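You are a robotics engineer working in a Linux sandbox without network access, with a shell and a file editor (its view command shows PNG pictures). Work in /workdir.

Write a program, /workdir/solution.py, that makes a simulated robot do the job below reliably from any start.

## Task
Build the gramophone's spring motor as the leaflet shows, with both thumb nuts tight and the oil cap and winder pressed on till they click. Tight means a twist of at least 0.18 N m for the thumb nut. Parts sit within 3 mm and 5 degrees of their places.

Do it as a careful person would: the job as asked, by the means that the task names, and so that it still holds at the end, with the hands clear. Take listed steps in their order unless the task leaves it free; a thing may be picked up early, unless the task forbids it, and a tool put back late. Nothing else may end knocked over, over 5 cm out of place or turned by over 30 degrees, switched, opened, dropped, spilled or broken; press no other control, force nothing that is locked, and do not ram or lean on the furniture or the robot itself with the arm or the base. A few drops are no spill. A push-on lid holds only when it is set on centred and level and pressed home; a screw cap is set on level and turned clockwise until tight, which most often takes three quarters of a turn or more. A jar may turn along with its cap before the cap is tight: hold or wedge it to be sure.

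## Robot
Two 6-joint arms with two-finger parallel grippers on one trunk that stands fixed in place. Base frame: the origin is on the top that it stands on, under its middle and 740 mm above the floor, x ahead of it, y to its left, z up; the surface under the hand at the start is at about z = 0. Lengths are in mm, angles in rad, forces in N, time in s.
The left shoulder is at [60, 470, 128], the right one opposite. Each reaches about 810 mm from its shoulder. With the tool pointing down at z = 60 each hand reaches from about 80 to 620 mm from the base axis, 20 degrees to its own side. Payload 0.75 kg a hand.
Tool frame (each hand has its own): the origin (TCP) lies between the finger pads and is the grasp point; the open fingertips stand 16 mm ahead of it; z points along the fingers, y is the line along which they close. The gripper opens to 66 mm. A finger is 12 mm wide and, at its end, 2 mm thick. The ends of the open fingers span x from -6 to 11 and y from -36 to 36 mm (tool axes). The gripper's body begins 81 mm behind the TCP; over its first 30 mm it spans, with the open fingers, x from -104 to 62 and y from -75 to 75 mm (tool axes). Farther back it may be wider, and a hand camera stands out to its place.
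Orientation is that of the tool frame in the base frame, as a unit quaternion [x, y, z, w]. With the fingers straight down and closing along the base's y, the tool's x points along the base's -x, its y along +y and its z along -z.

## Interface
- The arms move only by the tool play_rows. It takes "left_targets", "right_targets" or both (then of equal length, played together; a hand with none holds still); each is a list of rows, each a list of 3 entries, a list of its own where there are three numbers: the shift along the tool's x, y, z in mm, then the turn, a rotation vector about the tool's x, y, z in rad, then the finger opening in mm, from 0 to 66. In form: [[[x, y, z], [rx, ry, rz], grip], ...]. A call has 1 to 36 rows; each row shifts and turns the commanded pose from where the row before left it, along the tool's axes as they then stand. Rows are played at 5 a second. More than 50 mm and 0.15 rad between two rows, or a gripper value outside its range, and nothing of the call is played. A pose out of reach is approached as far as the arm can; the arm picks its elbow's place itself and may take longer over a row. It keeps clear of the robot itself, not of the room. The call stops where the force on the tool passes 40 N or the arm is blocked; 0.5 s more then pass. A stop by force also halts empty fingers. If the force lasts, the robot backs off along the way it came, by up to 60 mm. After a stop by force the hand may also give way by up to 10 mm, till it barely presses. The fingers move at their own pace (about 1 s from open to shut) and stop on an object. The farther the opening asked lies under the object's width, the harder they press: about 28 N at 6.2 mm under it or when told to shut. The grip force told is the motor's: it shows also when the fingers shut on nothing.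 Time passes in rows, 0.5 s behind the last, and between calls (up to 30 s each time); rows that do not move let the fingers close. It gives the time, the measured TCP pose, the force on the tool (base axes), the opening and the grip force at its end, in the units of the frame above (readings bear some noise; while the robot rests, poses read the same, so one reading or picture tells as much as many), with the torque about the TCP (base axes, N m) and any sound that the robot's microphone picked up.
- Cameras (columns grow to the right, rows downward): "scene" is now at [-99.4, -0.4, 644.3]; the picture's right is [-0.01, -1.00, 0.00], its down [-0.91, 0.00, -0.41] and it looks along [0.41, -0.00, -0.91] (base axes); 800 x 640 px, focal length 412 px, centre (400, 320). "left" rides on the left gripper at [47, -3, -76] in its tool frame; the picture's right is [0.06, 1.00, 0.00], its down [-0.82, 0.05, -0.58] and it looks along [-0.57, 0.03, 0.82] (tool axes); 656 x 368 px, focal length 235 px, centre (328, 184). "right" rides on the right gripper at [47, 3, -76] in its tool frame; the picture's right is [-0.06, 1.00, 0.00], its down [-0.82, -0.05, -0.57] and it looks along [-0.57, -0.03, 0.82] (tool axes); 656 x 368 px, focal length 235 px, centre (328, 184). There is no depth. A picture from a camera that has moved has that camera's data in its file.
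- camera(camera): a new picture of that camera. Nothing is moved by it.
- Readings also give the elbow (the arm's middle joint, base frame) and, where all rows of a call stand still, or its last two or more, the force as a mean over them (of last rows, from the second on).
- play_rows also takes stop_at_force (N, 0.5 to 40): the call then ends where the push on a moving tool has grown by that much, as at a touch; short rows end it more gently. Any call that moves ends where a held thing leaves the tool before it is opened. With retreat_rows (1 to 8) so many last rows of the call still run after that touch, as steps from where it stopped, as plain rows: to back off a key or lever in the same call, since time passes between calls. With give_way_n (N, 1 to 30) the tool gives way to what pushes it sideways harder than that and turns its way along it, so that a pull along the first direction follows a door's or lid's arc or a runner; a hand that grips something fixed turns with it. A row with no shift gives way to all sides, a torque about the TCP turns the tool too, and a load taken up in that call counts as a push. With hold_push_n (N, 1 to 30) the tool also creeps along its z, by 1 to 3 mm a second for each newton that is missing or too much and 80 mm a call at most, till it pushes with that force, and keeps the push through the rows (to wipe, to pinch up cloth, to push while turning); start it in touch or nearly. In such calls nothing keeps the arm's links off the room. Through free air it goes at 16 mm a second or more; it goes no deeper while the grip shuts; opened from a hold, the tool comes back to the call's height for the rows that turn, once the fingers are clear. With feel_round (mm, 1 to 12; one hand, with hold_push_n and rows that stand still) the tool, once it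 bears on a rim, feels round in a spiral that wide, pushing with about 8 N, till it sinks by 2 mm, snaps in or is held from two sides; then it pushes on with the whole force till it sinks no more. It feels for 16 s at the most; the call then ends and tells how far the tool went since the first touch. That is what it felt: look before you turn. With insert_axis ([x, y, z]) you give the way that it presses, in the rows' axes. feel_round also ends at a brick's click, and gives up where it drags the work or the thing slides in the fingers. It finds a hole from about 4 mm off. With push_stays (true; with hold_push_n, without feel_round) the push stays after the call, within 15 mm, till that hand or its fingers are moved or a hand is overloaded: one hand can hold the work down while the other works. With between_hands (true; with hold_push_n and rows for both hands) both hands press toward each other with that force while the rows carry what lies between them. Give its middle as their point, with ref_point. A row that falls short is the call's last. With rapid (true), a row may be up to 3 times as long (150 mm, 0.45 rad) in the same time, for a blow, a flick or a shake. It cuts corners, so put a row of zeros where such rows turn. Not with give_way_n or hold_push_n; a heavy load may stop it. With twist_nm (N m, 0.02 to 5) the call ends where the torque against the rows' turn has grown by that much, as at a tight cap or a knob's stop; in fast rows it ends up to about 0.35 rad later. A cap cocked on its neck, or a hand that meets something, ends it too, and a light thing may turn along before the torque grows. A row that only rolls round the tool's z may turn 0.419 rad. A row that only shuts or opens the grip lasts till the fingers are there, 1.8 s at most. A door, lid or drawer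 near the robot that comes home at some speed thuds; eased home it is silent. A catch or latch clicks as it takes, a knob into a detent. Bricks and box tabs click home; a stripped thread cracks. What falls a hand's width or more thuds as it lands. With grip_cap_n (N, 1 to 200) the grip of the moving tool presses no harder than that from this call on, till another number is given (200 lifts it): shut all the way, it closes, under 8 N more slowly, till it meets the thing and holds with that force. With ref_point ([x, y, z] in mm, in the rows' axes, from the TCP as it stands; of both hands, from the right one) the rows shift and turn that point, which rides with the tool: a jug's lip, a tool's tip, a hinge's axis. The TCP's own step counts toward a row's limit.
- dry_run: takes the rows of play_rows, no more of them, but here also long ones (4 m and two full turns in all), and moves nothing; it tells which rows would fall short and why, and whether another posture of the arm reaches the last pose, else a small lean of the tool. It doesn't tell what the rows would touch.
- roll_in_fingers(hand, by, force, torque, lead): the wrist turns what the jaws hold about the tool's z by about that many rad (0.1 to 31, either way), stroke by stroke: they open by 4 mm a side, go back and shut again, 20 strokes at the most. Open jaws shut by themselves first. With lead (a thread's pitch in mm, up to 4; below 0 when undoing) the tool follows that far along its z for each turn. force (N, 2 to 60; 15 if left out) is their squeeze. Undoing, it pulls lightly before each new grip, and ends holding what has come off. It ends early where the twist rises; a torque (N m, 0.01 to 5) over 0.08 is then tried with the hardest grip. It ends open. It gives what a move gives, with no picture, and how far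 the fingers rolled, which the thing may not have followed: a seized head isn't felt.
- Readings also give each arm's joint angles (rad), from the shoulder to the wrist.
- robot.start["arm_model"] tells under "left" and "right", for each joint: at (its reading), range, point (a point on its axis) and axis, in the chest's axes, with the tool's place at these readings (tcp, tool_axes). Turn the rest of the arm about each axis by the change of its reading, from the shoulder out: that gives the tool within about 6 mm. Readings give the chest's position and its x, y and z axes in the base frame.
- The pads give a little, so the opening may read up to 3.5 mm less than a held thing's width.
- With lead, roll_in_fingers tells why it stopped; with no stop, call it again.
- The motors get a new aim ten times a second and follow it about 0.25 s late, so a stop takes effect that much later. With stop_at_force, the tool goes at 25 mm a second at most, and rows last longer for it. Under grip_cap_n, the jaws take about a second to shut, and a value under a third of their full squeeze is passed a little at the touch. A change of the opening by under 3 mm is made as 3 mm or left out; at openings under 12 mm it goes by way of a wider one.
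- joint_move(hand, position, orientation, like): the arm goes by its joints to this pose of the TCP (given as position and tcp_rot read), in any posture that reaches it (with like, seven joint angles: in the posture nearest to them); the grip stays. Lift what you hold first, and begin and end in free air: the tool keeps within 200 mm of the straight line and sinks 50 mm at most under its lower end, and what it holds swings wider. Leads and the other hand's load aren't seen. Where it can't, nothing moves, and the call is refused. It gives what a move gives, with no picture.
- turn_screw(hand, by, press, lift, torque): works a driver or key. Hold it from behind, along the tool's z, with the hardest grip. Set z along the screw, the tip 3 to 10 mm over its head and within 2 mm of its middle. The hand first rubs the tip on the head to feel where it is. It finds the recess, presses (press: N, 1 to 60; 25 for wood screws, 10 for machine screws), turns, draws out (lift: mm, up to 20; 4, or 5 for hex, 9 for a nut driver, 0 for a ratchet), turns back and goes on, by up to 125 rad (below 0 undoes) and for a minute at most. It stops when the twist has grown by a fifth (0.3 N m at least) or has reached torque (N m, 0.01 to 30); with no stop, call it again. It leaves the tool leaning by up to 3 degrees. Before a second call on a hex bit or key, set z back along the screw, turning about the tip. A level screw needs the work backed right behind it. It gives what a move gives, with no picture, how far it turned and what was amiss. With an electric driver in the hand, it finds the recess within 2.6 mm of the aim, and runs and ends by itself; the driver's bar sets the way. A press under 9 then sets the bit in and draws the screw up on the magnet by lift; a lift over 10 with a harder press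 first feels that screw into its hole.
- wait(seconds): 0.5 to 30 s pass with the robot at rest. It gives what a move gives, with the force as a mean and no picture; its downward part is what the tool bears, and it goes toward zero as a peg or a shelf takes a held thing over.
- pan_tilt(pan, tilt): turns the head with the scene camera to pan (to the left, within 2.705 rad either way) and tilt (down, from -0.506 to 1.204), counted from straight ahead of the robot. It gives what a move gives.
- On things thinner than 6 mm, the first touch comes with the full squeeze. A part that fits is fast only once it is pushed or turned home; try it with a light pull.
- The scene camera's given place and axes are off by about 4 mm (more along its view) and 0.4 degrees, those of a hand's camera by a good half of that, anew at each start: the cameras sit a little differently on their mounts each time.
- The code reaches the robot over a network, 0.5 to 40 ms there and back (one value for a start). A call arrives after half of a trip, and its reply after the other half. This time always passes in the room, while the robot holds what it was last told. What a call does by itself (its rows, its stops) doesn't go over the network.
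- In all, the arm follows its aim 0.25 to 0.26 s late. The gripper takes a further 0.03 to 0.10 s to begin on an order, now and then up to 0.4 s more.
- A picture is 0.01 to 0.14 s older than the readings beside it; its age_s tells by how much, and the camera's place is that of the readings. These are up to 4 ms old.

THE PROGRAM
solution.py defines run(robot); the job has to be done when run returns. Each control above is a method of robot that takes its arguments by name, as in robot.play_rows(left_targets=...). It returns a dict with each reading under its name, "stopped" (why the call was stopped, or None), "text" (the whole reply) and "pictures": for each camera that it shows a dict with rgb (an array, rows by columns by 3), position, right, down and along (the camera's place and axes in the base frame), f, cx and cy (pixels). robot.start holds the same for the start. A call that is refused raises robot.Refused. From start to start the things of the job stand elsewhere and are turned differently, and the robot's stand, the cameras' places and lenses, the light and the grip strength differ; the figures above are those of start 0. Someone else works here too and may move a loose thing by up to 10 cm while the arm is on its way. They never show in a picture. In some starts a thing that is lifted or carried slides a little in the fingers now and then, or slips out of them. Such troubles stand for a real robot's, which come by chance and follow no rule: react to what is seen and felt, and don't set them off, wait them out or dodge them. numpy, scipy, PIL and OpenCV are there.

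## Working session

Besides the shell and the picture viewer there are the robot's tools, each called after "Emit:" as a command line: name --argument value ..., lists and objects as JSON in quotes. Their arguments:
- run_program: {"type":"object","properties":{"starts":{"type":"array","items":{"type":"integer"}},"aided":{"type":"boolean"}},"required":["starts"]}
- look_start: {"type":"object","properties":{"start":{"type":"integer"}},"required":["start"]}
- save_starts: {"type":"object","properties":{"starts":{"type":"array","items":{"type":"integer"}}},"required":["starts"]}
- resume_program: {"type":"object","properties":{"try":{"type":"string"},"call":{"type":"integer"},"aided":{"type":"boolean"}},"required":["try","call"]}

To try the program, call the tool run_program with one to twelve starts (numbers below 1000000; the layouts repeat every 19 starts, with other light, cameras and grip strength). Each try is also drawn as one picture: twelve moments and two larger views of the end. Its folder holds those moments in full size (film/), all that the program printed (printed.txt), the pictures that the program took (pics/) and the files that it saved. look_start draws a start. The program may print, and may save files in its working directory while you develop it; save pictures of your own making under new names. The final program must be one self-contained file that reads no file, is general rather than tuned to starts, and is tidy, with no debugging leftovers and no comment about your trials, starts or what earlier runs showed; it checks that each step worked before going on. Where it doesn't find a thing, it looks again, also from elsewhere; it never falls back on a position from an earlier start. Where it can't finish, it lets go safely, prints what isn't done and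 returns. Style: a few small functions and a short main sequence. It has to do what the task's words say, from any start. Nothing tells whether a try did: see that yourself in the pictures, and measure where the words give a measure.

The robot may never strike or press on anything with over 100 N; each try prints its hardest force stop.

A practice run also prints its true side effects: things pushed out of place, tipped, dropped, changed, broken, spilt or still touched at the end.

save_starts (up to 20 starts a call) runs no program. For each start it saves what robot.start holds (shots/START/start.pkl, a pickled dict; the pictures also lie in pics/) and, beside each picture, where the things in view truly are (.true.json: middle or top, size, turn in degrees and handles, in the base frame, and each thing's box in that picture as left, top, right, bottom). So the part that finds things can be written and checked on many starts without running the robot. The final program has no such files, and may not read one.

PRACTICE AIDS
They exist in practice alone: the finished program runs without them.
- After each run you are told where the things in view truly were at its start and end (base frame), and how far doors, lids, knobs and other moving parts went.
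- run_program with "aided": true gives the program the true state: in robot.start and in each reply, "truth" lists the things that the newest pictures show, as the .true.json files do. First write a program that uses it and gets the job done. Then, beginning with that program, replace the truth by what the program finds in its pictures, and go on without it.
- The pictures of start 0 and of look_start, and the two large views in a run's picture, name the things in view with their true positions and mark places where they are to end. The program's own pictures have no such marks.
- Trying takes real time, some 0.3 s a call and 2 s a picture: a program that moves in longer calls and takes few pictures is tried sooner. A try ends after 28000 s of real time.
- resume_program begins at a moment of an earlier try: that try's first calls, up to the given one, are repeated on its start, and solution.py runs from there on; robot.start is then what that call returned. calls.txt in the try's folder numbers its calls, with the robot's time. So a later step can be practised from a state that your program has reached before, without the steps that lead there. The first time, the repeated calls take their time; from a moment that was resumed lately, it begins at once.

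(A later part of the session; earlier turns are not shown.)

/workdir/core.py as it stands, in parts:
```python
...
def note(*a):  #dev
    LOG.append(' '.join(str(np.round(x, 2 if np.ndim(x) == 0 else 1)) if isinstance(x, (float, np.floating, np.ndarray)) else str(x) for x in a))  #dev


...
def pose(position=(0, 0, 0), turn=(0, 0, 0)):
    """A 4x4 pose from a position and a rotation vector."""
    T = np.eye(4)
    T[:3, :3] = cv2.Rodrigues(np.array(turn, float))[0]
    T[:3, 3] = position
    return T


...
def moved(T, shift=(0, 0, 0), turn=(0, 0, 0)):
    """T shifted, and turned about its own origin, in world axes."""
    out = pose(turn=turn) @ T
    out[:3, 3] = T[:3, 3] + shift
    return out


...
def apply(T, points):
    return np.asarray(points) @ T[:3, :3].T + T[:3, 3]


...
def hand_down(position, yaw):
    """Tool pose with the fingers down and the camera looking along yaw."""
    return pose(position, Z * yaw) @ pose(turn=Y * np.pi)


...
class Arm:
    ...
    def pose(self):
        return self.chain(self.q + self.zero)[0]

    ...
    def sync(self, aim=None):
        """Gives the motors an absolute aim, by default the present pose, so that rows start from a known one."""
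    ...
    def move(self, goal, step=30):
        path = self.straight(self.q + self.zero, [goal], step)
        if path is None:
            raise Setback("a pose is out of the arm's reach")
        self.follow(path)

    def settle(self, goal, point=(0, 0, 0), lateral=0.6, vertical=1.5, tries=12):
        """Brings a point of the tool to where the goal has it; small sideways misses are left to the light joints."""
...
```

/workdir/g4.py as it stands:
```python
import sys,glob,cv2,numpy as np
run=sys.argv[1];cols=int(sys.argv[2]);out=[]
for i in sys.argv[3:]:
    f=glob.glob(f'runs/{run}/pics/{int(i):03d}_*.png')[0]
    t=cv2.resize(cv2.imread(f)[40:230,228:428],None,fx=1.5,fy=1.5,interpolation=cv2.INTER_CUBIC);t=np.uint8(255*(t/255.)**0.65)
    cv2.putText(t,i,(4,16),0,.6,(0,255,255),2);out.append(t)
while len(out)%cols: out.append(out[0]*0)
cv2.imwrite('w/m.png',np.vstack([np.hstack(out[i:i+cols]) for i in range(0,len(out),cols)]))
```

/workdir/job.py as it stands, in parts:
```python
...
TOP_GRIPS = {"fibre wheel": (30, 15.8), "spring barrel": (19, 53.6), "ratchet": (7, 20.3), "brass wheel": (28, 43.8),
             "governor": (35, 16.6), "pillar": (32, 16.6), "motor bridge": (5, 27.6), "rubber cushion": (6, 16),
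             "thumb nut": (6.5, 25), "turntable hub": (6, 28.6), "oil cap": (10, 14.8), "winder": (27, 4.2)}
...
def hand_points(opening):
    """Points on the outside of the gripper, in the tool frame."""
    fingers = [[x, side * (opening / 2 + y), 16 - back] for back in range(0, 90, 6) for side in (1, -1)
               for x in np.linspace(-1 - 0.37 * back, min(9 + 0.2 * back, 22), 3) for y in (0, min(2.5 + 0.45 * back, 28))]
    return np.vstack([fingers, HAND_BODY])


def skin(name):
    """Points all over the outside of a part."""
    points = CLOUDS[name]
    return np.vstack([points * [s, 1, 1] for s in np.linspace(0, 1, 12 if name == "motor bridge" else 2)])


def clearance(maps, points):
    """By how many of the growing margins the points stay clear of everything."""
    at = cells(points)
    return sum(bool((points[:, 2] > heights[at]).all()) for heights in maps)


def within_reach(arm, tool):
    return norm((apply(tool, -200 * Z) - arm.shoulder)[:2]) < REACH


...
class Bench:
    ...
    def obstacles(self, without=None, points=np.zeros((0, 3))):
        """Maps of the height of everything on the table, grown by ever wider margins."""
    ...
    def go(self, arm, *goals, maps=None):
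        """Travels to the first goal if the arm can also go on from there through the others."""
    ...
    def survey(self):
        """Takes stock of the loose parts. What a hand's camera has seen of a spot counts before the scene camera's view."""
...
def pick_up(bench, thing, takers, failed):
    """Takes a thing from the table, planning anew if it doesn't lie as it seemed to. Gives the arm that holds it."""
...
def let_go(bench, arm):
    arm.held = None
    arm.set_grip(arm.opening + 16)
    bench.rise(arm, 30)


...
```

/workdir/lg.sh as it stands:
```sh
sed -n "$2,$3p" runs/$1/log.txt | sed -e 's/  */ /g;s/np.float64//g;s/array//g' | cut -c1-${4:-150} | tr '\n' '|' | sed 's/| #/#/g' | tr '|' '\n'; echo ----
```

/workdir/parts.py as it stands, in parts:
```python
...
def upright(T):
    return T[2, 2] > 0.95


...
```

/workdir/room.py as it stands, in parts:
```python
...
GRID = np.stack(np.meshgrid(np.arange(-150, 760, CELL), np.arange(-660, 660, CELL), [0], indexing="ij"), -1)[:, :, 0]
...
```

```bash
cd /workdir && sed -n 484,534p runs/037_start139/calls.txt | tr '\n' ';'; ls runs/037_start139/pics | grep png | sed -n 84,94p | tr '\n' ' '
```

```text
484 522.7 s play_rows;485 523.6 s play_rows;486 524.9 s play_rows;487 525.0 s dry_run;488 528.7 s play_rows;489 529.4 s joint_move;490 530.1 s play_rows;491 530.1 s camera;492 533.8 s dry_run;493 537.9 s play_rows;494 538.6 s joint_move;495 539.8 s play_rows;496 539.8 s camera;497 541.2 s play_rows;498 541.3 s camera;499 542.6 s play_rows;500 544.7 s play_rows;501 545.4 s joint_move;502 546.2 s play_rows;503 547.0 s play_rows;504 547.7 s play_rows;505 548.4 s play_rows;506 548.4 s camera;507 550.2 s play_rows;508 551.4 s play_rows;509 552.7 s play_rows;510 552.7 s dry_run;511 554.4 s play_rows;512 555.1 s joint_move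;513 556.1 s play_rows;514 556.1 s camera;515 557.2 s play_rows;516 558.0 s play_rows;517 558.7 s play_rows;518 559.4 s play_rows;519 560.1 s play_rows;520 560.8 s play_rows;521 561.5 s play_rows;522 562.3 s play_rows;523 563.0 s play_rows;524 564.8 s play_rows;525 581.5 s play_rows;526 582.3 s joint_move;527 582.3 s camera;528 583.6 s play_rows;529 584.4 s joint_move;530 585.3 s play_rows;531 586.2 s play_rows;532 587.1 s play_rows;533 587.1 s camera;534 588.0 s joint_move;1507_left.png 150_left.png 1533_scene.png 1538_left.png 1547_right.png 1556_left.png 1565_right.png 1574_left.png 1583_right.png 1592_left.png 159_left.png 
```

```bash
cd /workdir && python3 g4.py 037_start139 3 514 527 533
```

```text
Traceback (most recent call last):
  File "/workdir/g4.py", line 4, in <module>
    f=glob.glob(f'runs/{run}/pics/{int(i):03d}_*.png')[0]
      ~~~~~~~~~~~~~~~~~~~~~~~~~~~~~~~~~~~~~~~~~~~~~~~~^^^
IndexError: list index out of range
```

View /workdir/w/m.png

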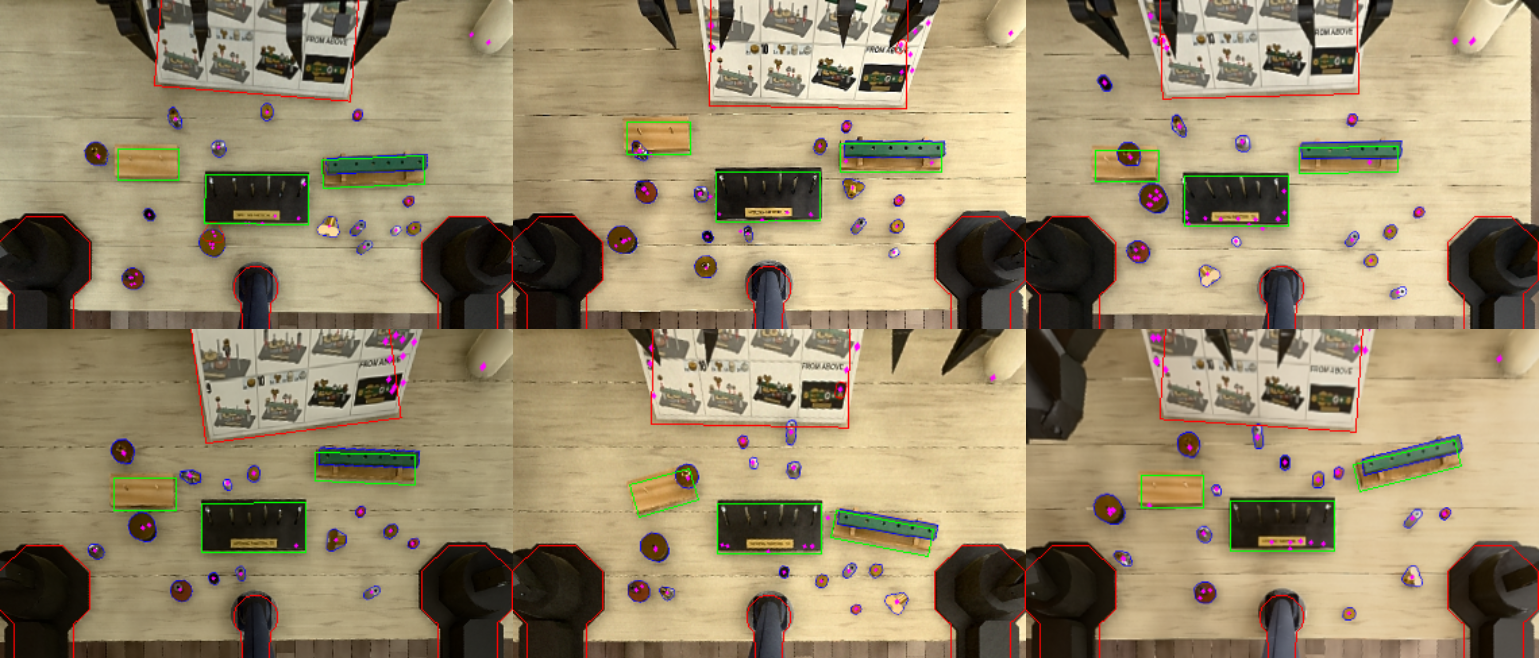

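```bash
cd /workdir && ls runs/037_start139/pics | grep png | sort -n | awk -F_ '$1>485 && $1<600' | tr '\n' ' '; ls runs/037_start139/pics | grep png | sort -n | sed -n 86,97p | tr '\n' ' '
```

```text
488_left.png 494_left.png 499_scene.png 504_right.png 506_right.png 511_right.png 530_scene.png 535_right.png 537_right.png 545_right.png 553_right.png 567_right.png 573_right.png 587_scene.png 592_right.png 506_right.png 511_right.png 530_scene.png 535_right.png 537_right.png 545_right.png 553_right.png 567_right.png 573_right.png 587_scene.png 592_right.png 601_left.png 
```

```bash
cd /workdir && python3 g4.py 037_start139 3 553 567 573
```

```text
(no output)
```

View /workdir/w/m.png

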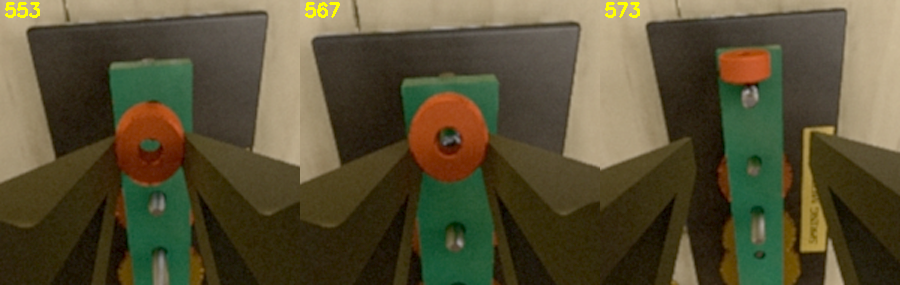

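```bash
cd /workdir && echo runs/038_start139/state9_494.pkl > resume.txt
```

```text
(no output)
```

Emit:
resume_program --try "037_start139" --call 532 --aided true

```text
start 139: the program ran to its end; ended at 695 s after 90 calls; force stops 0; side effects: none; picture: runs/047_start139/film.png
truly, at the start (base frame, mm): fibre wheel middle [55.0, 123.0, 19.0], turned -164.0 degrees; spring barrel middle [79.0, 316.0, 13.0], turned 143.0 degrees; brass wheel middle [359.0, 337.0, 20.0], turned -47.0 degrees; ratchet middle [53.0, -71.0, 8.0], turned -15.0 degrees; governor middle [42.0, 216.0, 20.0], turned 125.0 degrees; motor bridge middle [283.0, -232.0, 27.0], turned -90.0 degrees; pillar middle [315.0, 29.0, 21.0], turned 84.0 degrees; rubber cushion middle [95.0, -344.0, 5.0], turned 56.0 degrees; pillar middle [107.0, -252.0, 21.0], turned 109.0 degrees; rubber cushion middle [392.0, 140.0, 5.0], turned 66.0 degrees; turntable hub middle [162.0, 339.0, 9.0], turned 34.0 degrees; thumb nut middle [408.0, -224.0, 7.0], turned -110.0 degrees; thumb nut middle [198.0, -240.0, 7.0], turned 56.0 degrees; oil cap middle [125.0, -173.0, 9.0], turned 25.0 degrees; winder middle [297.0, 138.0, 9.0], turned -70.0 degrees; bridge rest middle [283.0, -232.0, 11.0], turned -90.0 degrees
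truly, at the end (base frame, mm): fibre wheel middle [200.0, 27.0, 37.0], turned -179.0 degrees; spring barrel middle [200.0, 95.0, 31.0], turned 143.0 degrees; brass wheel middle [200.0, 59.0, 38.0], turned -107.0 degrees; governor middle [197.0, -5.0, 38.0], turned 122.0 degrees; motor bridge middle [200.0, 49.0, 65.0], turned -90.0 degrees; pillar middle [200.0, 140.0, 39.0], turned 59.0 degrees; rubber cushion middle [200.0, -40.0, 74.0], turned -158.0 degrees; pillar middle [200.0, -40.0, 39.0], turned 114.0 degrees; rubber cushion middle [200.0, 140.0, 74.0], turned 114.0 degrees; turntable hub middle [162.0, 339.0, 9.0], turned 34.0 degrees; thumb nut middle [408.0, -224.0, 7.0], turned -110.0 degrees; thumb nut middle [198.0, -240.0, 7.0], turned 56.0 degrees; oil cap middle [125.0, -173.0, 9.0], turned 25.0 degrees; winder middle [297.0, 138.0, 9.0], turned -70.0 degrees; wheel board middle [296.0, 313.0, 13.0], turned -79.0 degrees; bridge rest middle [282.0, -232.0, 11.0], turned -90.0 degrees
```

```bash
cd /workdir && cat runs/047_start139/printed.txt; ./lg.sh 047_start139 1 200 170
```

```text
 #0
stray rubber cushion 0.92 [197.1 -45.5 78.8] 0.0
===== rubber cushion 5 509
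survey 23 [] []
reach rubber cushion right [197.1 -45.5 78.8] yaw -90.0 lean 8.59 room 4#1
inspect rubber cushion [0.8 0.3 0. 0. 0. 0. ] ['rubber ~79:0.79', 'rubber ~28:0.48', 'rubber ~10:0.45', 'thumb n~13:0.34']#2
sight 0.84 [-0.7 0.2 0. 1.4]#3
sight 0.82 [ 0.3 -0. 0. 0. ]
closed 16.3 16.9 16 [ 9.9 0.4 13.4]
set aside rubber cushion [300.1 -3. 6.5]
 down [301.1 -0.6 6.7] [ 0.8 -2.1 8.3]
survey 16 [] []
reach rubber cushion right [302.1 -3. 0. ] yaw 60.0 lean 0.0 room 4#4
inspect rubber cushion [-0.7 0.1 -0. 0. 0. 0. ] ['rubber -0:0.98', 'rubber ~10:0.51', 'oil cap0:0.37', 'oil cap~8:0.30']#5
sight 0.98 [-0.5 -0. 0. 0. ]
 push 3 [302.2 -0.7 17.5] [-0.2 0.5 4.7] 
table at 1.71#6
sight 0.95 [0.5 0.2 0. 0. ]
closed 16.5 16.6 16 [ 2.8 0.2 19.4]#7
in hand 0.56 [ 1.3 0.4 0. -0. -0. -0. ] ([4.0, -3.0, 1.0], 1)
bed 0.99 [-0.1 0.3 -0.2] 0.01
near [-0.1 -0.4 92.9 0.1 -0.1 0. ] F [0. 0.6 1.1] 16.3
sunk [ 0.7 0.3 88.5 -0.1 0. 0.1] F [ 0.1 0.2 13.2] 16.3
 push 4 [195.9 -33.4 96.7] [-1.6 -5. -1.5] it sank and bears again, or is held from two sides; the com
felt [-0.6 0.8 77.4 -1.7 -0.2 -1.1] F [-0.5 -0.1 -0.3] 17.9#8
on axis rubber cushion 0.62 [-0.2 -0.3] ([4.0, -3.0, 1.0], 0)
lowered [-0.6 0.7 68.2 0.2 0.2 0.3] F [2. 8.7 0.1] 17.9#9
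mounted rubber cushion 0.81 [-0.6 -0.5] [([200.0, -40.0, 74.0], 0)]
----
```

```bash
cd /workdir && cp hook.py hook_bridge.py && cat > hook.py <<'E'
import job
for _n,_spot,_lean in (('oil cap',[330,-60,0],0.6),('thumb nut',[330,-130,0],0.6)):
    b.survey()
    _t=[t for t in b.loose if t.name==_n and upright(t.pose)][0]
    _old=job.ways_to_take
    job.ways_to_take=lambda name,T:[(TOP_GRIPS[name][0]+2,yaw,0.6,0) for yaw in np.arange(0,6.2,0.26)]
    _a=pick_up(b,_t,b.arms,[])
    job.ways_to_take=_old
    _maps=b.obstacles()
    _done=False
    for _s in sorted([s for s in GRID[::5,::5].reshape(-1,3) if 120<s[0]<380 and abs(s[1])<330],key=lambda s:norm(s-[300,_a.sign*120,0])):
        for _yaw in np.arange(0,6.2,0.5):
            _tool=hand_down(_s,_yaw)@pose(turn=Y*0.85)
            _T=_tool@_a.hold
            _tool=moved(_tool,-Z*(apply(_T,CLOUDS[_n])[:,2].min()-0.5))
            if clearance(_maps,apply(_tool,hand_points(50))+3*Z)>3 and clearance(_maps,apply(_tool@_a.hold,skin(_n)))>3 and within_reach(_a,_tool) and b.go(_a,moved(_tool,Z*25),_tool):
                _done=True;break
        if _done:break
    note('TEST lay',_n,_done,np.degrees(np.arccos(_T[2,2])))
    _a.settle(moved(_tool,Z*12),lateral=4,vertical=4);_a.move(moved(_tool,-Z*3),step=4);_a.sync();let_go(b,_a)
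    b.survey();note([(t['name'],t['centre'],t['tilt']) for t in b.truth if t['name']==_n])
b.survey();note([(t.name,t.pose[:3,3].round(),round(t.pose[2,2],2),round(t.score,2)) for t in b.loose])
E
echo runs/038_start139/state10_562.pkl > resume.txt; echo 15 > upto.txt
```

```text
(no output)
```

Emit:
resume_program --try "038_start139" --call 562 --aided true

```text
start 139: the program ran to its end; ended at 2955 s after 2074 calls; force stops 0; side effects: none; picture: runs/048_start139/film.png
truly, at the start (base frame, mm): fibre wheel middle [55.0, 123.0, 19.0], turned -164.0 degrees; spring barrel middle [79.0, 316.0, 13.0], turned 143.0 degrees; brass wheel middle [359.0, 337.0, 20.0], turned -47.0 degrees; ratchet middle [53.0, -71.0, 8.0], turned -15.0 degrees; governor middle [42.0, 216.0, 20.0], turned 125.0 degrees; motor bridge middle [283.0, -232.0, 27.0], turned -90.0 degrees; pillar middle [315.0, 29.0, 21.0], turned 84.0 degrees; rubber cushion middle [95.0, -344.0, 5.0], turned 56.0 degrees; pillar middle [107.0, -252.0, 21.0], turned 109.0 degrees; rubber cushion middle [392.0, 140.0, 5.0], turned 66.0 degrees; turntable hub middle [162.0, 339.0, 9.0], turned 34.0 degrees; thumb nut middle [408.0, -224.0, 7.0], turned -110.0 degrees; thumb nut middle [198.0, -240.0, 7.0], turned 56.0 degrees; oil cap middle [125.0, -173.0, 9.0], turned 25.0 degrees; winder middle [297.0, 138.0, 9.0], turned -70.0 degrees; bridge rest middle [283.0, -232.0, 11.0], turned -90.0 degrees
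truly, at the end (base frame, mm): fibre wheel middle [200.0, 27.0, 37.0], turned -177.0 degrees; spring barrel middle [200.0, 95.0, 31.0], turned -170.0 degrees; brass wheel middle [200.0, 59.0, 38.0], turned -106.0 degrees; governor middle [198.0, -4.0, 38.0], turned 122.0 degrees; motor bridge middle [200.0, 50.0, 64.0], turned -90.0 degrees; pillar middle [200.0, 140.0, 39.0], turned 69.0 degrees; pillar middle [200.0, -40.0, 39.0], turned 124.0 degrees; turntable hub middle [200.0, 27.0, 77.0], turned 36.0 degrees; thumb nut middle [200.0, -40.0, 84.0], turned -55.0 degrees; thumb nut middle [200.0, 140.0, 84.0], turned -170.0 degrees; oil cap middle [207.0, 6.0, 78.0], turned 88.0 degrees; winder middle [200.0, 95.0, 89.0], turned 90.0 degrees; wheel board middle [296.0, 313.0, 13.0], turned -79.0 degrees; bridge rest middle [282.0, -232.0, 11.0], turned -90.0 degrees; mug middle [570.0, -480.0, 48.0], turned -78.0 degrees; motor bed middle [200.0, 50.0, 48.0], turned -90.0 degrees
Setback with the winder: stopped in row 1 (left hand): the held thing left the tool; the commanded pose is now the measured one
Setback with the oil cap: the oil cap isn't where it was seen
Setback with the oil cap: the oil cap slid off its post
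Setback with the oil cap: it isn't on its post
Setback with the oil cap: the fingers didn't get the oil cap
Setback with the oil cap: 32 is not a number from 1 to 30
Setback with the oil cap: it isn't on its post
Setback with the oil cap: it can't be seen or got at
Setback with the oil cap: it can't be seen or got at
Setback with the oil cap: it can't be seen or got at
Setback with the oil cap: it can't be seen or got at
Setback with the oil cap: it can't be seen or got at
Setback with the oil cap: it can't be seen or got at
Setback with the oil cap: it can't be seen or got at
Setback with the oil cap: it can't be seen or got at
Setback with the oil cap: it can't be seen or got at
Setback with the oil cap: it can't be seen or got at
Setback with the oil cap: it can't be seen or got at
Setback with the oil cap: it can't be seen or got at
Setback with the oil cap: it can't be seen or got at
Setback with the oil cap: it can't be seen or got at
                ~~~~~~~~~^^^^^^^^
  File "/workdir/job.py", line 917, in carry_out
    raise Setback(f"{step.name} on post {step.post + 1}: {trouble or 'it never got into the right hand'}")
core.Setback: oil cap on post 5: it can't be seen or got at
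```

```bash
cd /workdir && grep -n "=====\|TEST\|SETBACK" runs/048_start139/log.txt | head -30 | cut -c1-150; ./lg.sh 048_start139 1 75 200
```

```text
10:TEST lay oil cap True 82.75
24:TEST lay thumb nut True 82.75
29:===== thumb nut 0 638
68:===== thumb nut 5 744
97:===== winder 1 859
108:SETBACK stopped in row 1 (left hand): the held thing left the tool; the commanded pose is now the measured one
152:===== turntable hub 3 993
174:===== oil cap 4 1033
183:SETBACK the oil cap isn't where it was seen
199:SETBACK the oil cap slid off its post
208:SETBACK it isn't on its post
218:SETBACK the fingers didn't get the oil cap
247:SETBACK 32 is not a number from 1 to 30
254:SETBACK it isn't on its post
277:SETBACK it can't be seen or got at
300:SETBACK it can't be seen or got at
323:SETBACK it can't be seen or got at
346:SETBACK it can't be seen or got at
369:SETBACK it can't be seen or got at
392:SETBACK it can't be seen or got at
415:SETBACK it can't be seen or got at
438:SETBACK it can't be seen or got at
461:SETBACK it can't be seen or got at
484:SETBACK it can't be seen or got at
507:SETBACK it can't be seen or got at
530:SETBACK it can't be seen or got at
553:SETBACK it can't be seen or got at
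576:SETBACK it can't be seen or got at
579:    note('=====',step.name,step.post,r.n);carry_out(b,step)
survey 21 [] []
reach oil cap left [ 122.2 -172.9 -0. ] yaw -91.86 lean 34.38 room 4#0
inspect oil cap [-0.1 2.2 0. 0. 0. 0. ] ['oil cap-0:0.50', 'oil cap~8:0.42', 'thumb n0:0.14', 'thumb n~13:0.12']#1
sight 0.48 [-0.4 0.5 0. 0. ]#2
sight 0.34 [0.2 0.6 0. 0. ]
closed 14.6 30.0 14.8 [ 9.7 -0.2 21.5]
TEST lay oil cap True 82.75
survey 19 [] []
[('oil cap', [319.0, 58.0, 8.0], 90)]
survey 17 [] []
reach thumb nut right [ 195.3 -239.4 -0. ] yaw -151.44 lean 34.38 room 4#3
inspect thumb nut [-0.3 0.6 0. 0. 0. 0. ] ['thumb n-0:0.87', 'thumb n~13:0.61', 'winder~14:0.45', 'winder-0:0.38']#4
sight 0.89 [-0.2 0. 0. 0. ]
 push 3 [ 198.4 -234.5 19.3] [2.9 2. 8. ] 
table at 1.14#5
sight 0.84 [-0.3 -0.1 0. 0. ]
closed 25.3 30.3 25 [ 5.8 -0.4 19.4]
TEST lay thumb nut True 82.75
survey 16 [] []
[('thumb nut', [408.0, -224.0, 7.0], 0), ('thumb nut', [303.0, -62.0, 13.0], 90)]
survey 19 [] []
[('winder', ([311., 147., 14.]), (-0.31), (0.83)), ('thumb nut', ([ 407., -224., 0.]), (1.0), (0.73)), ('thumb nut', ([298., -56., 13.]), (0.0), (0.61)), ('oil cap', ([316., 58., 0.]), (1.0), (0.6)), 
===== thumb nut 0 638
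survey 18 [] []
reach thumb nut right [297.6 -56.2 12.7] yaw -61.64 lean 8.59 room 4#6
inspect thumb nut [-2.3 0.8 0. -0. 0. 14.3] ['thumb n~13:0.63', 'thumb n-0:0.31', 'oil cap0:0.30', 'winder0:0.28']#7
sight 0.65 [ 0.1 -0.9 0. 1.4]#8
sight 0.67 [-0.1 -0.2 0. 2.8]
closed 24.7 30.2 25 [ 7.3 -0.2 12.1]
set aside thumb nut [300.1 -4.3 8.4]
 down [299.6 -3.4 5.9] [-0.4 -0.8 4. ]
survey 17 [] []
reach thumb nut left [300.8 -7.8 -0. ] yaw -45.0 lean 0.0 room 4#9
inspect thumb nut [-0.9 0.9 0. 0. 0. 0. ] ['thumb n-0:0.96', 'thumb n~13:0.53', 'turntab-0:0.31', 'oil cap0:0.27']#10
sight 0.93 [-0.3 -0.2 0. 0. ]
 push 3 [300.4 -7.5 15.9] [0.6 1.8 4.8] 
table at 0.11#11
sight 0.88 [ 0.2 0.1 -0. 0. ]
closed 25.3 30.2 25 [ 1.3 0.1 17.6]#12
in hand 0.66 [-0.5 0. -0. 0. 0. 0. ] ([4.0, -2.0, -0.0], 0)
bed 0.91 [-0.1 -0.6 -0.1] -0.08
near [ 0.2 -0. 92.6 -0.1 -0.1 -0.2] F [ 0.7 -0.1 -1.5] 25.3
sunk [-0.1 0.7 84. 1.2 0.6 -0.2] F [-2.4 5.3 5.7] 25.3#13
on axis thumb nut 0.72 [0.1 0.1] ([4.0, -2.0, -0.0], 0)#14
mounted thumb nut 0.78 [ 0.1 -1.7] [([200.0, 140.0, 90.0], 0)]
 free 0.02
 free 0.0
 free 0.02
 free 0.03
 free 0.02
 free 0.03
 twist 6 [0, 0.25, 0.25, 0.35] 25.3 [ 0. 0.6 95.9]
===== thumb nut 5 744
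survey 18 [] []
reach thumb nut right [ 406.9 -223.2 -0. ] yaw 15.0 lean 0.0 room 4#15
inspect thumb nut [-1. 0.6 0. 0. 0. 0. ] ['thumb n-0:0.97', 'thumb n~13:0.53', 'turntab-0:0.29', 'winder0:0.28']#16
sight 0.97 [0.4 0.4 0. 0. ]
 push 3 [ 407.7 -222.7 18. ] [ 0.4 -0.4 4.2] 
----
```

```bash
cd /workdir && ./lg.sh 048_start139 174 258 200
```

```text
===== oil cap 4 1033
survey 14 [] []
reach oil cap left [315.6 58.3 0. ] yaw -60.0 lean 0.0 room 4#42
inspect oil cap [-0.9 0.9 0. 0. 0. 0. ] ['oil cap0:0.48', 'oil cap~8:0.28']#43
sight 0.32 [-0. -0.9 0. 0. ]#44
sight 0.21 [-0.5 6.1 0. 0. ]
SETBACK the oil cap isn't where it was seen
survey 12 [] []
reach oil cap left [315.6 58.3 0. ] yaw -15.0 lean 0.0 room 4#45
inspect oil cap [-0.7 0.8 0. 0. 0. 0. ] ['oil cap0:0.53', 'oil cap~8:0.38']#46
sight 0.44 [-0.4 0.4 0. 0. ]#47
sight 0.39 [-0.2 -0.5 0. 0. ]
closed 16.3 29.9 14.8 [ 3.6 -1.2 21.8]#48
in hand 0.11 [ 3.3 -0.5 0. 0. -0. -0. ] ([4.0, -2.0, -1.0], 91)
bed 1.0 [-0.3 0.6 -0.5] -0.02
near [-0.3 0. 82.1 0. -0. 0.1] F [ 1. -2. -0.4] 16.1
sunk [-0.4 -0.3 78. 0.2 -0.1 -0.1] F [-1. 5.2 9.2] 16.1
 push 4 [194.2 1.7 98.7] [ 0.7 -1.6 3.3] 
SETBACK the oil cap slid off its post
set aside oil cap [300. 0. 0.]
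 down [299.7 0.6 0.8] [-0.9 2.2 16. ]
survey 11 [] []#49
bed 1.0 [-0.3 0.8 -0.3] -0.02#50
mounted oil cap 0.14 [4. 5.3] []
stray oil cap 0.19 [207.9 -7.8 77. ] 0.0
SETBACK it isn't on its post
survey 10 [] []
reach oil cap right [299.7 0.9 0. ] yaw 60.0 lean 0.0 room 4#51
inspect oil cap [-1.3 -1.5 -0. 0. 0. 0. ] ['oil cap0:0.61', 'oil cap~8:0.35']#52
sight 0.58 [-0.1 -0. -0. 0. ]#53
sight 0.42 [0.1 0.7 0. 0. ]
closed 19.0 30.1 14.8 [ 2.4 0.7 20.9]
SETBACK the fingers didn't get the oil cap
survey 11 [] []
reach oil cap right [299.7 0.9 0. ] yaw -255.0 lean 0.0 room 4#54
inspect oil cap [-0.7 -2.3 0. 0. 0. 0. ] ['oil cap0:0.59', 'oil cap~8:0.36']#55
sight 0.47 [ 0.5 -0.3 0. 0. ]#56
sight 0.33 [ 0.1 -0.6 0. 0. ]
closed 16.3 30.7 14.8 [ 4.7 0.1 20.8]#57
in hand 0.13 [ 0.4 2. 0. 0. -0. -0. ] ([5.0, 5.0, 0.0], 91)
bed 1.0 [-0.5 -0.2 0.3] 0.06
near [-0. -0.6 83.4 0. -0. -0.1] F [-0.3 -3.6 -0.8] 16.3
sunk [-0.4 0.9 74.4 -0.5 0.1 0. ] F [-1. -1.4 5.2] 16.3
 push 4 [201.7 4.8 94.2] [-3.5 1.6 7.9] 
felt [ 5.2 1.9 73.3 -0.6 0.6 0.4] F [-0.4 -1.1 -0.2] 16.1
near [-0.4 -0.3 81.9 0.1 -0.1 -0.1] F [0.4 2.4 0.9] 16.1
sunk [ 0.8 2.6 72.8 -0.1 0. -0.2] F [-1. -2.9 4.7] 16.1#58
on axis oil cap 0.19 [-2.8 1.8] ([4.0, 4.0, -0.0], 91)
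lowered [ 0.6 3.4 72.5 1.3 -0.4 0.2] F [ 4.3 10.6 3.7] 16.1
 push 14 [196.7 5.5 92.8] [-0.9 -5.7 15.5] 
 push 22 [197.4 6.8 90.3] [ -2.9 -11.4 21.8] 
 push 30 [197.8 8.4 86. ] [ -3.5 -11.5 31.5] #59
mounted oil cap 0.41 [-0.2 8.1] [([202.0, 6.0, 81.0], 89)]
 push 5 [196.1 0.5 103.2] [-1.1 -2.7 7. ] 
 push 20 [212.2 -1.1 92.1] [ 4.2 -1. 12.6] 
SETBACK 32 is not a number from 1 to 30
survey 11 [('oil cap', [207.0, 6.0, 78.0], 135, 46)] []#60
bed 0.99 [-0.4 -0.1 -0.3] -0.02#61
mounted oil cap 0.22 [7.7 8.5] [([207.0, 6.0, 78.0], 135)]
stray oil cap 0.43 [195.2 8.7 77. ] 0.0
SETBACK it isn't on its post
survey 12 [('oil cap', [207.0, 6.0, 78.0], 135, 45)] []#62
peer [300. 70. 0.] [] [[207.0, 6.0, 78.0]]#63
----
```

```bash
cd /workdir && cat pv.py; sed -n 1,260p parts.py
```

```text
# usage: pv.py run cols idx... ; list if no idx
import sys;from show import *
P=pickle.load(open(f'runs/{sys.argv[1]}/log.pkl','rb'))['pics']
if len(sys.argv)<3:
    print(' '.join(f"{i}:{p['tag'][2:22]}|" for i,p in enumerate(P) if i>13))
else:
    full=sys.argv[2][0]=='f'
    tile([crop(P[int(i)]['rgb'],i+P[int(i)]['tag'][:40],*(((0,0,656,368),.75) if full else ())) for i in sys.argv[3:]],int(sys.argv[2].lstrip('f')))
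from core import *

# ---------------------------------------------------------------- the parts
# A shape is a list of convex pieces, each a material and a cloud of points.

def ring(radius, z):
    return circle([0, 0, z], radius, 0)[:, :3]


def drum(material, radius, bottom, top, top_radius=None):
    return material, np.vstack([ring(radius, bottom), ring(top_radius or radius, top)])


def block(material, half_x, half_y, bottom, top):
    return material, np.vstack([corners(-half_x, half_x, -half_y, half_y, z) for z in (bottom, top)])


def face(material, radius, z):
    return material, ring(radius, z)


def bore(height, radius=3.4):
    return [face("hole", radius, -0.01), face("hole", radius, height + 0.02)]


def placed(piece, position, turn=(0, 0, 0)):
    return piece[0], apply(pose(position, turn), piece[1])


def ball(position, radius):
    return "steel", position + radius * np.vstack([ring(np.cos(a), np.sin(a)) for a in np.linspace(-1.3, 1.3, 7)])


POSTS = np.array([[0, 90.5, 90], [0, 45.3, 85], [0, 9, 68], [0, -23.3, 95], [0, -53.5, 79], [0, -90.5, 90]])

SHAPES = {
    "fibre wheel": [drum("mirror", 5.5, 0, 5), drum("red", 22.8, 5, 11), drum("mirror", 5.5, 11, 25),
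                    drum("mirror", 8.6, 25, 38), face("steel", 8.4, 38.01), *bore(38, 3.1)],
    "spring barrel": [drum("dark", 23.7, 0, 19), drum("brass", 27.8, 19, 25), *bore(25, 3.1)],
    "ratchet": [drum("dark", 10.5, 0, 15), face("dark", 10.4, 15.01), *bore(15, 3.1)],
    "brass wheel": [drum("mirror", 6, 0, 17), drum("mirror", 8.6, 17, 27), drum("brass", 22.8, 27, 32),
                    drum("brass", 7.5, 32, 40.5), *bore(40.5)],
    "governor": [drum("mirror", 6.7, 0, 13), drum("mirror", 4.8, 13, 31), drum("brass", 8.5, 31, 40.5), *bore(40.5),
                 *[ball([11.5 * np.cos(a), 11.5 * np.sin(a), 22], 4.5) for a in np.radians([90, 210, 330])]],
    "pillar": [drum("mirror", 9, 0, 42), face("steel", 8.8, 42.01), *bore(42)],
    "rubber cushion": [drum("red", 9.8, 0, 9), *bore(9)],
    "thumb nut": [drum("brass", 12.7, 0, 13), *bore(13, 3.1)],
    "turntable hub": [drum("mirror", 15, 0, 9), drum("steel", 15, 9, 11.5, 7.5), drum("mirror", 7.5, 11.5, 17, 6.5), *bore(17)],
    "oil cap": [drum("cream", 8, 0, 14), drum("white", 8, 14, 17, 5.5), face("hole", 3.1, -0.01)],
    "winder": [drum("brass", 9, 0, 18), face("hole", 3.2, -0.01), block("brass", 13, 2.2, 18.3, 33.5),
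               *[placed(drum("brass", 10.2, -2.2, 2.2), [x, 0, 28.8], X * np.pi / 2) for x in (-13.2, 13.2)]],
    "motor bridge": [block("green", 105, 14, 0, 9), *[placed(face("hole", 3.7, 9.02), [y, 0, 0]) for y in POSTS[:, 1]]],
    "motor bed": [block("dark", 55, 115, 8, PLATE_TOP), ("brass", LABEL)],
}
CLOUDS = {name: np.vstack([points for _, points in shape]) for name, shape in SHAPES.items()}
HEIGHTS = {name: points[:, 2].max() for name, points in CLOUDS.items()}
SMALL_PARTS = [name for name, points in CLOUDS.items() if np.ptp(points) < 100]
Thing = namedtuple("Thing", "name pose score")

# How each part may lie when it doesn't stand: the tilt of its axis in degrees.
TILTS = {"governor": [90], "brass wheel": [61, 180], "fibre wheel": [116], "winder": [108], "pillar": [90],
         "rubber cushion": [90], "thumb nut": [90], "oil cap": [90]}

# The headings to try for standing parts that aren't round.
UPRIGHT_YAWS = {"governor": (0, 0.7, 1.4), "winder": np.arange(0, 3, 0.52), "motor bed": (-0.3, 0, 0.3)}


def upright(T):
    return T[2, 2] > 0.95


def has_heading(name, T):
    """Whether a turn about the upright makes a difference to a part at pose T."""
    return name in ("winder", "motor bridge") or abs(T[2, 2]) < 0.95


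def middle(name, T):
    return apply(T, Z * HEIGHTS[name] / 2)


def resting(name, spot, tilt, yaw):
    """The pose of a part that rests on the table or a ledge with its middle over a spot."""
    T = pose(turn=Z * yaw) @ pose(turn=X * np.radians(tilt))
    T[:3, 3] = spot - np.r_[middle(name, T)[:2], apply(T, CLOUDS[name])[:, 2].min() if tilt else 0]
    return T


# ---------------------------------------------------------------- finding parts

# How telling each material is, and the ranges of its log brightness, redness and blueness against the table top.
MATERIALS = {
    "table": (0, [[-0.5, -0.05, -0.1], [0.2, 0.05, 0.06]]),
    "wood": (0, [[-0.9, 0.09, -0.45], [0.12, 0.32, -0.08]]),
    "plate": (0, [[-9, -0.6, -0.35], [-0.5, 0.3, 9]]),
    "brass": (1, [[-2.2, -0.02, -9], [0.6, 0.28, -0.38]], [[0.05, -0.02, -9], [0.9, 0.14, -0.12]]),
    "red": (1, [[-9, 0.35, -9], [0, 9, 9]]),
    "green": (1, [[-9, -9, -9], [0, -0.25, 9]]),
    "dark": (1, [[-9, -0.4, -0.2], [-0.9, 0.2, 9]]),
    "hole": (0.7, [[-9, -9, -9], [-1.1, 9, 9]]),
    "steel": (1, [[-1.7, -0.3, 0.08], [9, 0.15, 9]]),
    "mirror": (0.5, [[-1.8, -0.2, -0.5], [-0.33, 0.5, 9]], [[-1.8, -0.2, 0.1], [9, 0.1, 9]]),
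    "paper": (1, [[-0.7, -0.2, 0.03], [9, 0.05, 9]]),
    "white": (1, [[0.13, -0.08, -0.02], [9, 0.04, 0.11]]),
    "cream": (0.5, [[-0.5, -0.1, 0.03], [0.4, 0.04, 0.13]]),
}


def ground(view, pixels, z=0):
    """Where the rays of pixels meet the level z."""
    rays = np.concatenate([(pixels - view.centre) / view.f, np.ones_like(pixels[..., :1])], -1) @ view.camera[:3, :3].T
    return view.camera[:3, 3] + rays * (z - view.camera[2, 3]) / np.minimum(rays[..., 2:], -1e-3)


def edge_field(layers):
    """Cosine and sine of twice the edges' angle, and the edges' strength."""
    gx, gy = (np.array([cv2.Sobel(layer, -1, *d, scale=1 / 8) for layer in layers]) for d in ((1, 0), (0, 1)))
    power = (gx ** 2 + gy ** 2).sum(0) + 1e-9
    return (gx ** 2 - gy ** 2).sum(0) / power, (2 * gx * gy).sum(0) / power, np.sqrt(power)


def likeness(tones, material):
    insides = [np.minimum(tones - low, high - tones) for low, high in np.float32(MATERIALS[material][1:])]
    return np.max([np.clip(inside / np.float32([0.25, 0.05, 0.07]) + 0.5, 0, 1).prod(-1) for inside in insides], 0)


def pixel_grid(view):
    return np.indices(view.free.shape)[::-1].transpose(1, 2, 0).astype(float)


def tones_of(view):
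    """Log brightness, redness and blueness of each pixel against the table top around it."""
    tones = np.log(view.smooth + 8) @ np.float32([[1 / 3, 1, 0], [1 / 3, -1, -1], [1 / 3, 0, 1]])
    spots = ground(view, pixel_grid(view))
    samples = tones[(view.free > 0) & (abs(spots[..., 0] - 170) < 230) & (abs(spots[..., 1]) < 600)][::13]
    if len(samples) > 100:
        table = np.median(samples[samples[:, 0] >= np.median(samples[:, 0])], 0)
        for _ in range(5):
            table = np.average(samples, 0, 1e-9 + np.exp(-0.5 * (((samples - table) / [0.2, 0.05, 0.08]) ** 2).sum(1)))
        tones = tones - np.float32(table)
    tones = tones @ np.float32([[1, 0.1, -0.27], [0, 1, 0], [0, 0, 1]])
    plain = likeness(tones, "table") * view.free
    return tones - cv2.blur(tones * plain[..., None], (61, 61)) / (cv2.blur(plain, (61, 61))[..., None] + 0.05)


def evidence(view):
    """For each pixel: how much it looks like each material, how unlike the table, and the edge through it."""
    tones = tones_of(view)
    maps = {material: likeness(tones, material) * view.free for material in MATERIALS}
    cosine, sine, strength = edge_field(np.log(view.smooth + 8).transpose(2, 0, 1))
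    weight = strength / (strength + 0.08) * view.free
    unshadowed = tones - np.clip(tones, np.float32([-0.7, 0, -0.04]), np.float32([0.1, 0.03, 0]))
    odd = np.minimum(norm(unshadowed / np.float32([0.4, 0.22, 0.13]), axis=-1), 1) * view.free
    return dict(maps, cosine=cosine * weight, sine=sine * weight, odd=odd)


def draw(view, shape, T, margin, fine=3):
    """How much of each pixel of a window every piece covers, and the window's corner."""
    pixels = [view.pixels(apply(T, points)) for _, points in shape]
    corner = np.floor(np.vstack(pixels).min(0)).astype(int) - margin
    size = np.minimum(np.ceil(np.vstack(pixels).max(0)).astype(int) + margin + 1 - corner, 700)
    level = apply(inv(T), view.camera[:3, 3])[2]
    labels = np.zeros(size[::-1] * fine, np.uint8)
    for i in np.argsort([-abs(points[:, 2].mean() - level) for _, points in shape]):
        hull = cv2.convexHull(np.int32(((pixels[i] - corner + 0.5) * fine - 0.5) * 8))
        cv2.fillConvexPoly(labels, hull, int(i) + 1, shift=3)
    return [cv2.resize(np.float32(labels == i), size, interpolation=cv2.INTER_AREA) for i in range(len(shape) + 1)], corner


def window(image, corner, size):
    return cv2.warpAffine(image, np.float32([[1, 0, -corner[0]], [0, 1, -corner[1]]]), tuple(size), flags=cv2.INTER_NEAREST)


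def templates(view, name, T, scale):
    """What a part at pose T adds to each map of evidence, and the corner of the window for it."""
    band = int(np.ceil(1 + 2.5 * scale))
    layers, corner = draw(view, SHAPES[name], T, band + 1)
    edged = layers[:-3] if name == "winder" else layers  # the three pieces of its wings are one seamless plate
    cosine, sine, strength = edge_field([cv2.GaussianBlur(layer, (0, 0), 0.7) for layer in edged])
    out, total = {}, 1e-9
    for material in {m for m, _ in SHAPES[name]}:
        inside = sum(layer for layer, (m, _) in zip(layers[1:], SHAPES[name]) if m == material)
        around = cv2.dilate(inside, cv2.getStructuringElement(cv2.MORPH_ELLIPSE, (2 * band + 1,) * 2)) - inside
        weight = MATERIALS[material][0] * inside.sum() ** 0.4
        out[material] = weight * (inside / (inside.sum() + 1e-6) - around / (around.sum() + 1e-6))
        total += weight
    out = {material: 0.5 * template / total for material, template in out.items()}
    strength *= 0.7 / strength.sum()
    return dict(out, cosine=cosine * strength, sine=sine * strength), corner


def match(view, name, T, reach):
    """Shifts a part level, by up to reach mm, to where it best explains the picture. Gives its score and pose."""
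    if view.maps is None:
        view.maps = evidence(view)
    centre = middle(name, T)
    depth = apply(inv(view.camera), centre)[2]
    if depth < 40 or norm(view.pixels(centre) - view.centre) > 500:
        return 0.0, T
    expected, corner = templates(view, name, T, view.f / depth)
    r = int(np.ceil(reach * view.f / depth))
    scores = sum(cv2.matchTemplate(window(view.maps[key], corner - r, np.array(template.shape[::-1]) + 2 * r),
                                   np.float32(template), cv2.TM_CCORR) for key, template in expected.items())
    _, score, _, peak = cv2.minMaxLoc(cv2.resize(scores, None, fx=5, fy=5, interpolation=cv2.INTER_CUBIC))
    return score, moved(T, ground(view, view.pixels(centre) + (np.array(peak) - 2) / 5 - r, centre[2]) - centre)


def turned(name, T, angle):
    centre = pose(middle(name, T))
    return centre @ pose(turn=Z * angle) @ inv(centre) @ T


def best(matches):
    return max(matches, key=lambda m: m[0])


def refine(view, name, T):
    """A finer match that also turns the part about the upright, where that makes a difference."""
    score, T = match(view, name, T, 3)
    if name in UPRIGHT_YAWS or has_heading(name, T):
        for angle in 0.2 / 2 ** (np.arange(4) if name in SMALL_PARTS else np.arange(1, 7)):
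            score, T = best([(score, T)] + [match(view, name, turned(name, T, a), 2) for a in (angle, -angle)])
    return score, T


def refine_widely(view, name, T):
    """As refine, but a lying winder, whose three lobes look much alike, is tried all three ways round."""
    turns = (0, 2.09, -2.09) if name == "winder" and not upright(T) else (0,)
    return best(refine(view, name, match(view, name, turned(name, T, a), 6)[1] if a else T) for a in turns)


def bridge_outline(eye):
    return np.vstack([line(a, b, 0, 4.0) for a, b in sides(corners(-105, 105, -14, 14, 9))]
                     + [circle([y, 0, 9], 3.7, 0) for y in POSTS[:, 1]])


def relocate(view, name, T, reach):
    """The score and pose of a part that a close picture shows within reach of pose T."""
    if name != "motor bridge":
        return refine(view, name, match(view, name, T, reach)[1])
    start = slide(view, T, bridge_outline, 2 * reach)
    T, _, found = fit(view, T, bridge_outline, [reach, reach, 2, 0.005, 0.02, 0.05], start=start)
    return 2 * found - 1.2, T


def locate(view, name, pixel, reach, level=0, tilt=0, yaws=None):
    """The best score and pose that a part gets near a pixel, resting on a level with a given tilt."""
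    rise = Z * middle(name, resting(name, np.zeros(3), tilt, 0))[2]
    spot = ground(view, pixel, level + rise[2]) - rise
    yaws = yaws or (np.arange(0, 6.2, 0.52) if tilt % 180 else UPRIGHT_YAWS.get(name, [0]))
    return best(match(view, name, resting(name, spot, tilt, yaw), reach) for yaw in yaws)


def silhouette(view, points):
    return cv2.convexHull(np.int32(np.clip(view.pixels(points), -3000, 3000).round()))


def find_bed(view):
    """The score and pose of the motor bed, sought widely before the robot."""
    T = locate(view, "motor bed", view.pixels(200 * X), 200)[1]
    return refine(view, "motor bed", match(view, "motor bed", T, 15)[1])
```

```bash
cd /workdir && python3 pv.py 048_start139 4 0 42 43 45 46 51 54 55 48 57 59 61
```

```text
(no output)
```

```bash
cd /workdir && cat show.py logs.py; sed -n 1,471p core.py | sed -n '1,120p'
```

```text
import pickle,sys,cv2,numpy as np
def tile(ims,cols,out='w/m.png'):
    ims=list(ims)
    while len(ims)%cols: ims.append(ims[0]*0)
    cv2.imwrite(out,np.vstack([np.hstack(ims[i:i+cols]) for i in range(0,len(ims),cols)]))
def crop(rgb,tag='',box=(208,40,448,260),k=1.5):
    im=cv2.resize(np.ascontiguousarray(rgb[box[1]:box[3],box[0]:box[2],::-1]),None,fx=k,fy=k,interpolation=cv2.INTER_CUBIC)
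    cv2.putText(im,tag,(3,12),0,.45,(0,255,255),1);return im
if __name__=='__main__':
    P=pickle.load(open(sys.argv[1]+'/log.pkl','rb'))['pics']
    tile([crop(p['rgb'],p['tag']) for p in P if any(p['tag'].endswith(t) for t in sys.argv[3:])],int(sys.argv[2]))
import sys,re,glob,pickle
from job import *
np.set_printoptions(precision=2,suppress=True,linewidth=200)
num=lambda s:[float(x) for x in re.findall(r'-?\d+\.?\d*(?:e-?\d+)?',s)]
def view_of(p):
    v=View(dict(rgb=p['rgb'],f=235.3,cx=328,cy=184),p['camera']);v.free=p['free'].copy();return v
def walk(*pats):
    "yields run, line, picture before it, name reached for, step index, frame offset, bed, lines, index"
    for run in sorted(sum((glob.glob(f'runs/{p}*') for p in pats),[])):
        L=[re.sub(' +',' ',l) for l in open(run+'/log.txt').read().split('\n')]
        P=pickle.load(open(run+'/log.pkl','rb'))['pics'];p=name=bed=None;k=-1;off=0
        for i,l in enumerate(L):
            if l.startswith(' #'): p=P[int(l[2:])];p['i']=int(l[2:])
            if l.startswith('====='): k+=1
            if l.startswith('calib'): v=num(l.split('[')[2]);off=np.array([v[0]-200,v[1]-round(v[1]/50)*50,0]);bed=pose([v[0],v[1],0],Z*v[5]/57)
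            if l.startswith('reach'): name=re.match(r'reach (.*?) (left|right)',l)[1]
            yield run[5:],l,p,name,k,off,bed,L,i
from collections import namedtuple

import cv2
import numpy as np
from scipy.optimize import linear_sum_assignment
from scipy.spatial.transform import Rotation

inv = np.linalg.inv
norm = np.linalg.norm
X, Y, Z = np.eye(3)
LOG, PICS = [], []  #dev
def note(*a):  #dev
    LOG.append(' '.join(str(np.round(x, 2 if np.ndim(x) == 0 else 1)) if isinstance(x, (float, np.floating, np.ndarray)) else str(x) for x in a))  #dev


class Setback(Exception):
    """A step didn't go as planned."""


# ---------------------------------------------------------------- geometry

def pose(position=(0, 0, 0), turn=(0, 0, 0)):
    """A 4x4 pose from a position and a rotation vector."""
    T = np.eye(4)
    T[:3, :3] = cv2.Rodrigues(np.array(turn, float))[0]
    T[:3, 3] = position
    return T


def turn_of(T):
    return Rotation.from_matrix(T[:3, :3]).as_rotvec()


def twist(x):
    return pose(x[:3], x[3:])


def twist_of(T):
    return np.r_[T[:3, 3], turn_of(T)]


def gap(a, b):
    """Shift and turn, in world axes, that lead from pose a to pose b."""
    return np.r_[b[:3, 3] - a[:3, 3], turn_of(b @ inv(a))]


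def moved(T, shift=(0, 0, 0), turn=(0, 0, 0)):
    """T shifted, and turned about its own origin, in world axes."""
    out = pose(turn=turn) @ T
    out[:3, 3] = T[:3, 3] + shift
    return out


def between(a, b, step, turn_step=0.13):
    """Evenly spaced poses on the straight way from a to b, b included."""
    d = gap(a, b)
    n = int(np.ceil(max(norm(d[:3]) / step, norm(d[3:]) / turn_step, 1)))
    return [moved(a, d[:3] * i / n, d[3:] * i / n) for i in range(1, n + 1)]


def apply(T, points):
    return np.asarray(points) @ T[:3, :3].T + T[:3, 3]


def unit(v):
    return v / (norm(v, axis=-1, keepdims=True) + 1e-12)


def heading(v):
    return np.arctan2(v[1], v[0])


def wrap(angle):
    return (angle + np.pi) % (2 * np.pi) - np.pi


def minimise(misses, x, rounds=4):
    """Gauss-Newton steps that give little weight to stray misses."""
    for _ in range(rounds):
        r = misses(x)
        J = np.transpose([(misses(x + 1e-3 * e) - r) / 1e-3 for e in np.eye(len(x))])
        weight = 1 / np.sqrt(1 + (r / max(2, 2 * np.median(abs(r)))) ** 2)
        x = x - np.linalg.lstsq(J * weight[:, None], r * weight, rcond=None)[0]
    return x


def yaw_of(tool):
    """The heading along which a hand's camera looks."""
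    return heading(tool[:3, 1]) - np.pi / 2


def at_height(T, z):
    return moved(T, Z * (z - T[2, 3]))


def hand_down(position, yaw):
    """Tool pose with the fingers down and the camera looking along yaw."""
    return pose(position, Z * yaw) @ pose(turn=Y * np.pi)


# ---------------------------------------------------------------- outlines
# An outline is an array with a row for each edge point: position, tangent and polarity
# (+1 or -1: which side is the brighter; 0: either).

def line(a, b, polarity, spacing=2.0, span=(0.06, 0.94)):
    a, b = np.array(a, float), np.array(b, float)
    t = np.linspace(*span, max(3, int(norm(b - a) / spacing)))[:, None]
    return np.c_[a + (b - a) * t, np.tile([*unit(b - a), polarity], (len(t), 1))]


def circle(centre, radius, polarity):
    a = np.linspace(0, 2 * np.pi, int(np.clip(radius * 4, 20, 64)), endpoint=False)
    c, s = np.cos(a), np.sin(a)
    return np.c_[centre + radius * np.c_[c, s, 0 * a], -s, c, 0 * a, polarity + 0 * a]


def corners(x0, x1, y0, y1, z):
    return np.array([[x0, y0, z], [x1, y0, z], [x1, y1, z], [x0, y1, z]], float)
```

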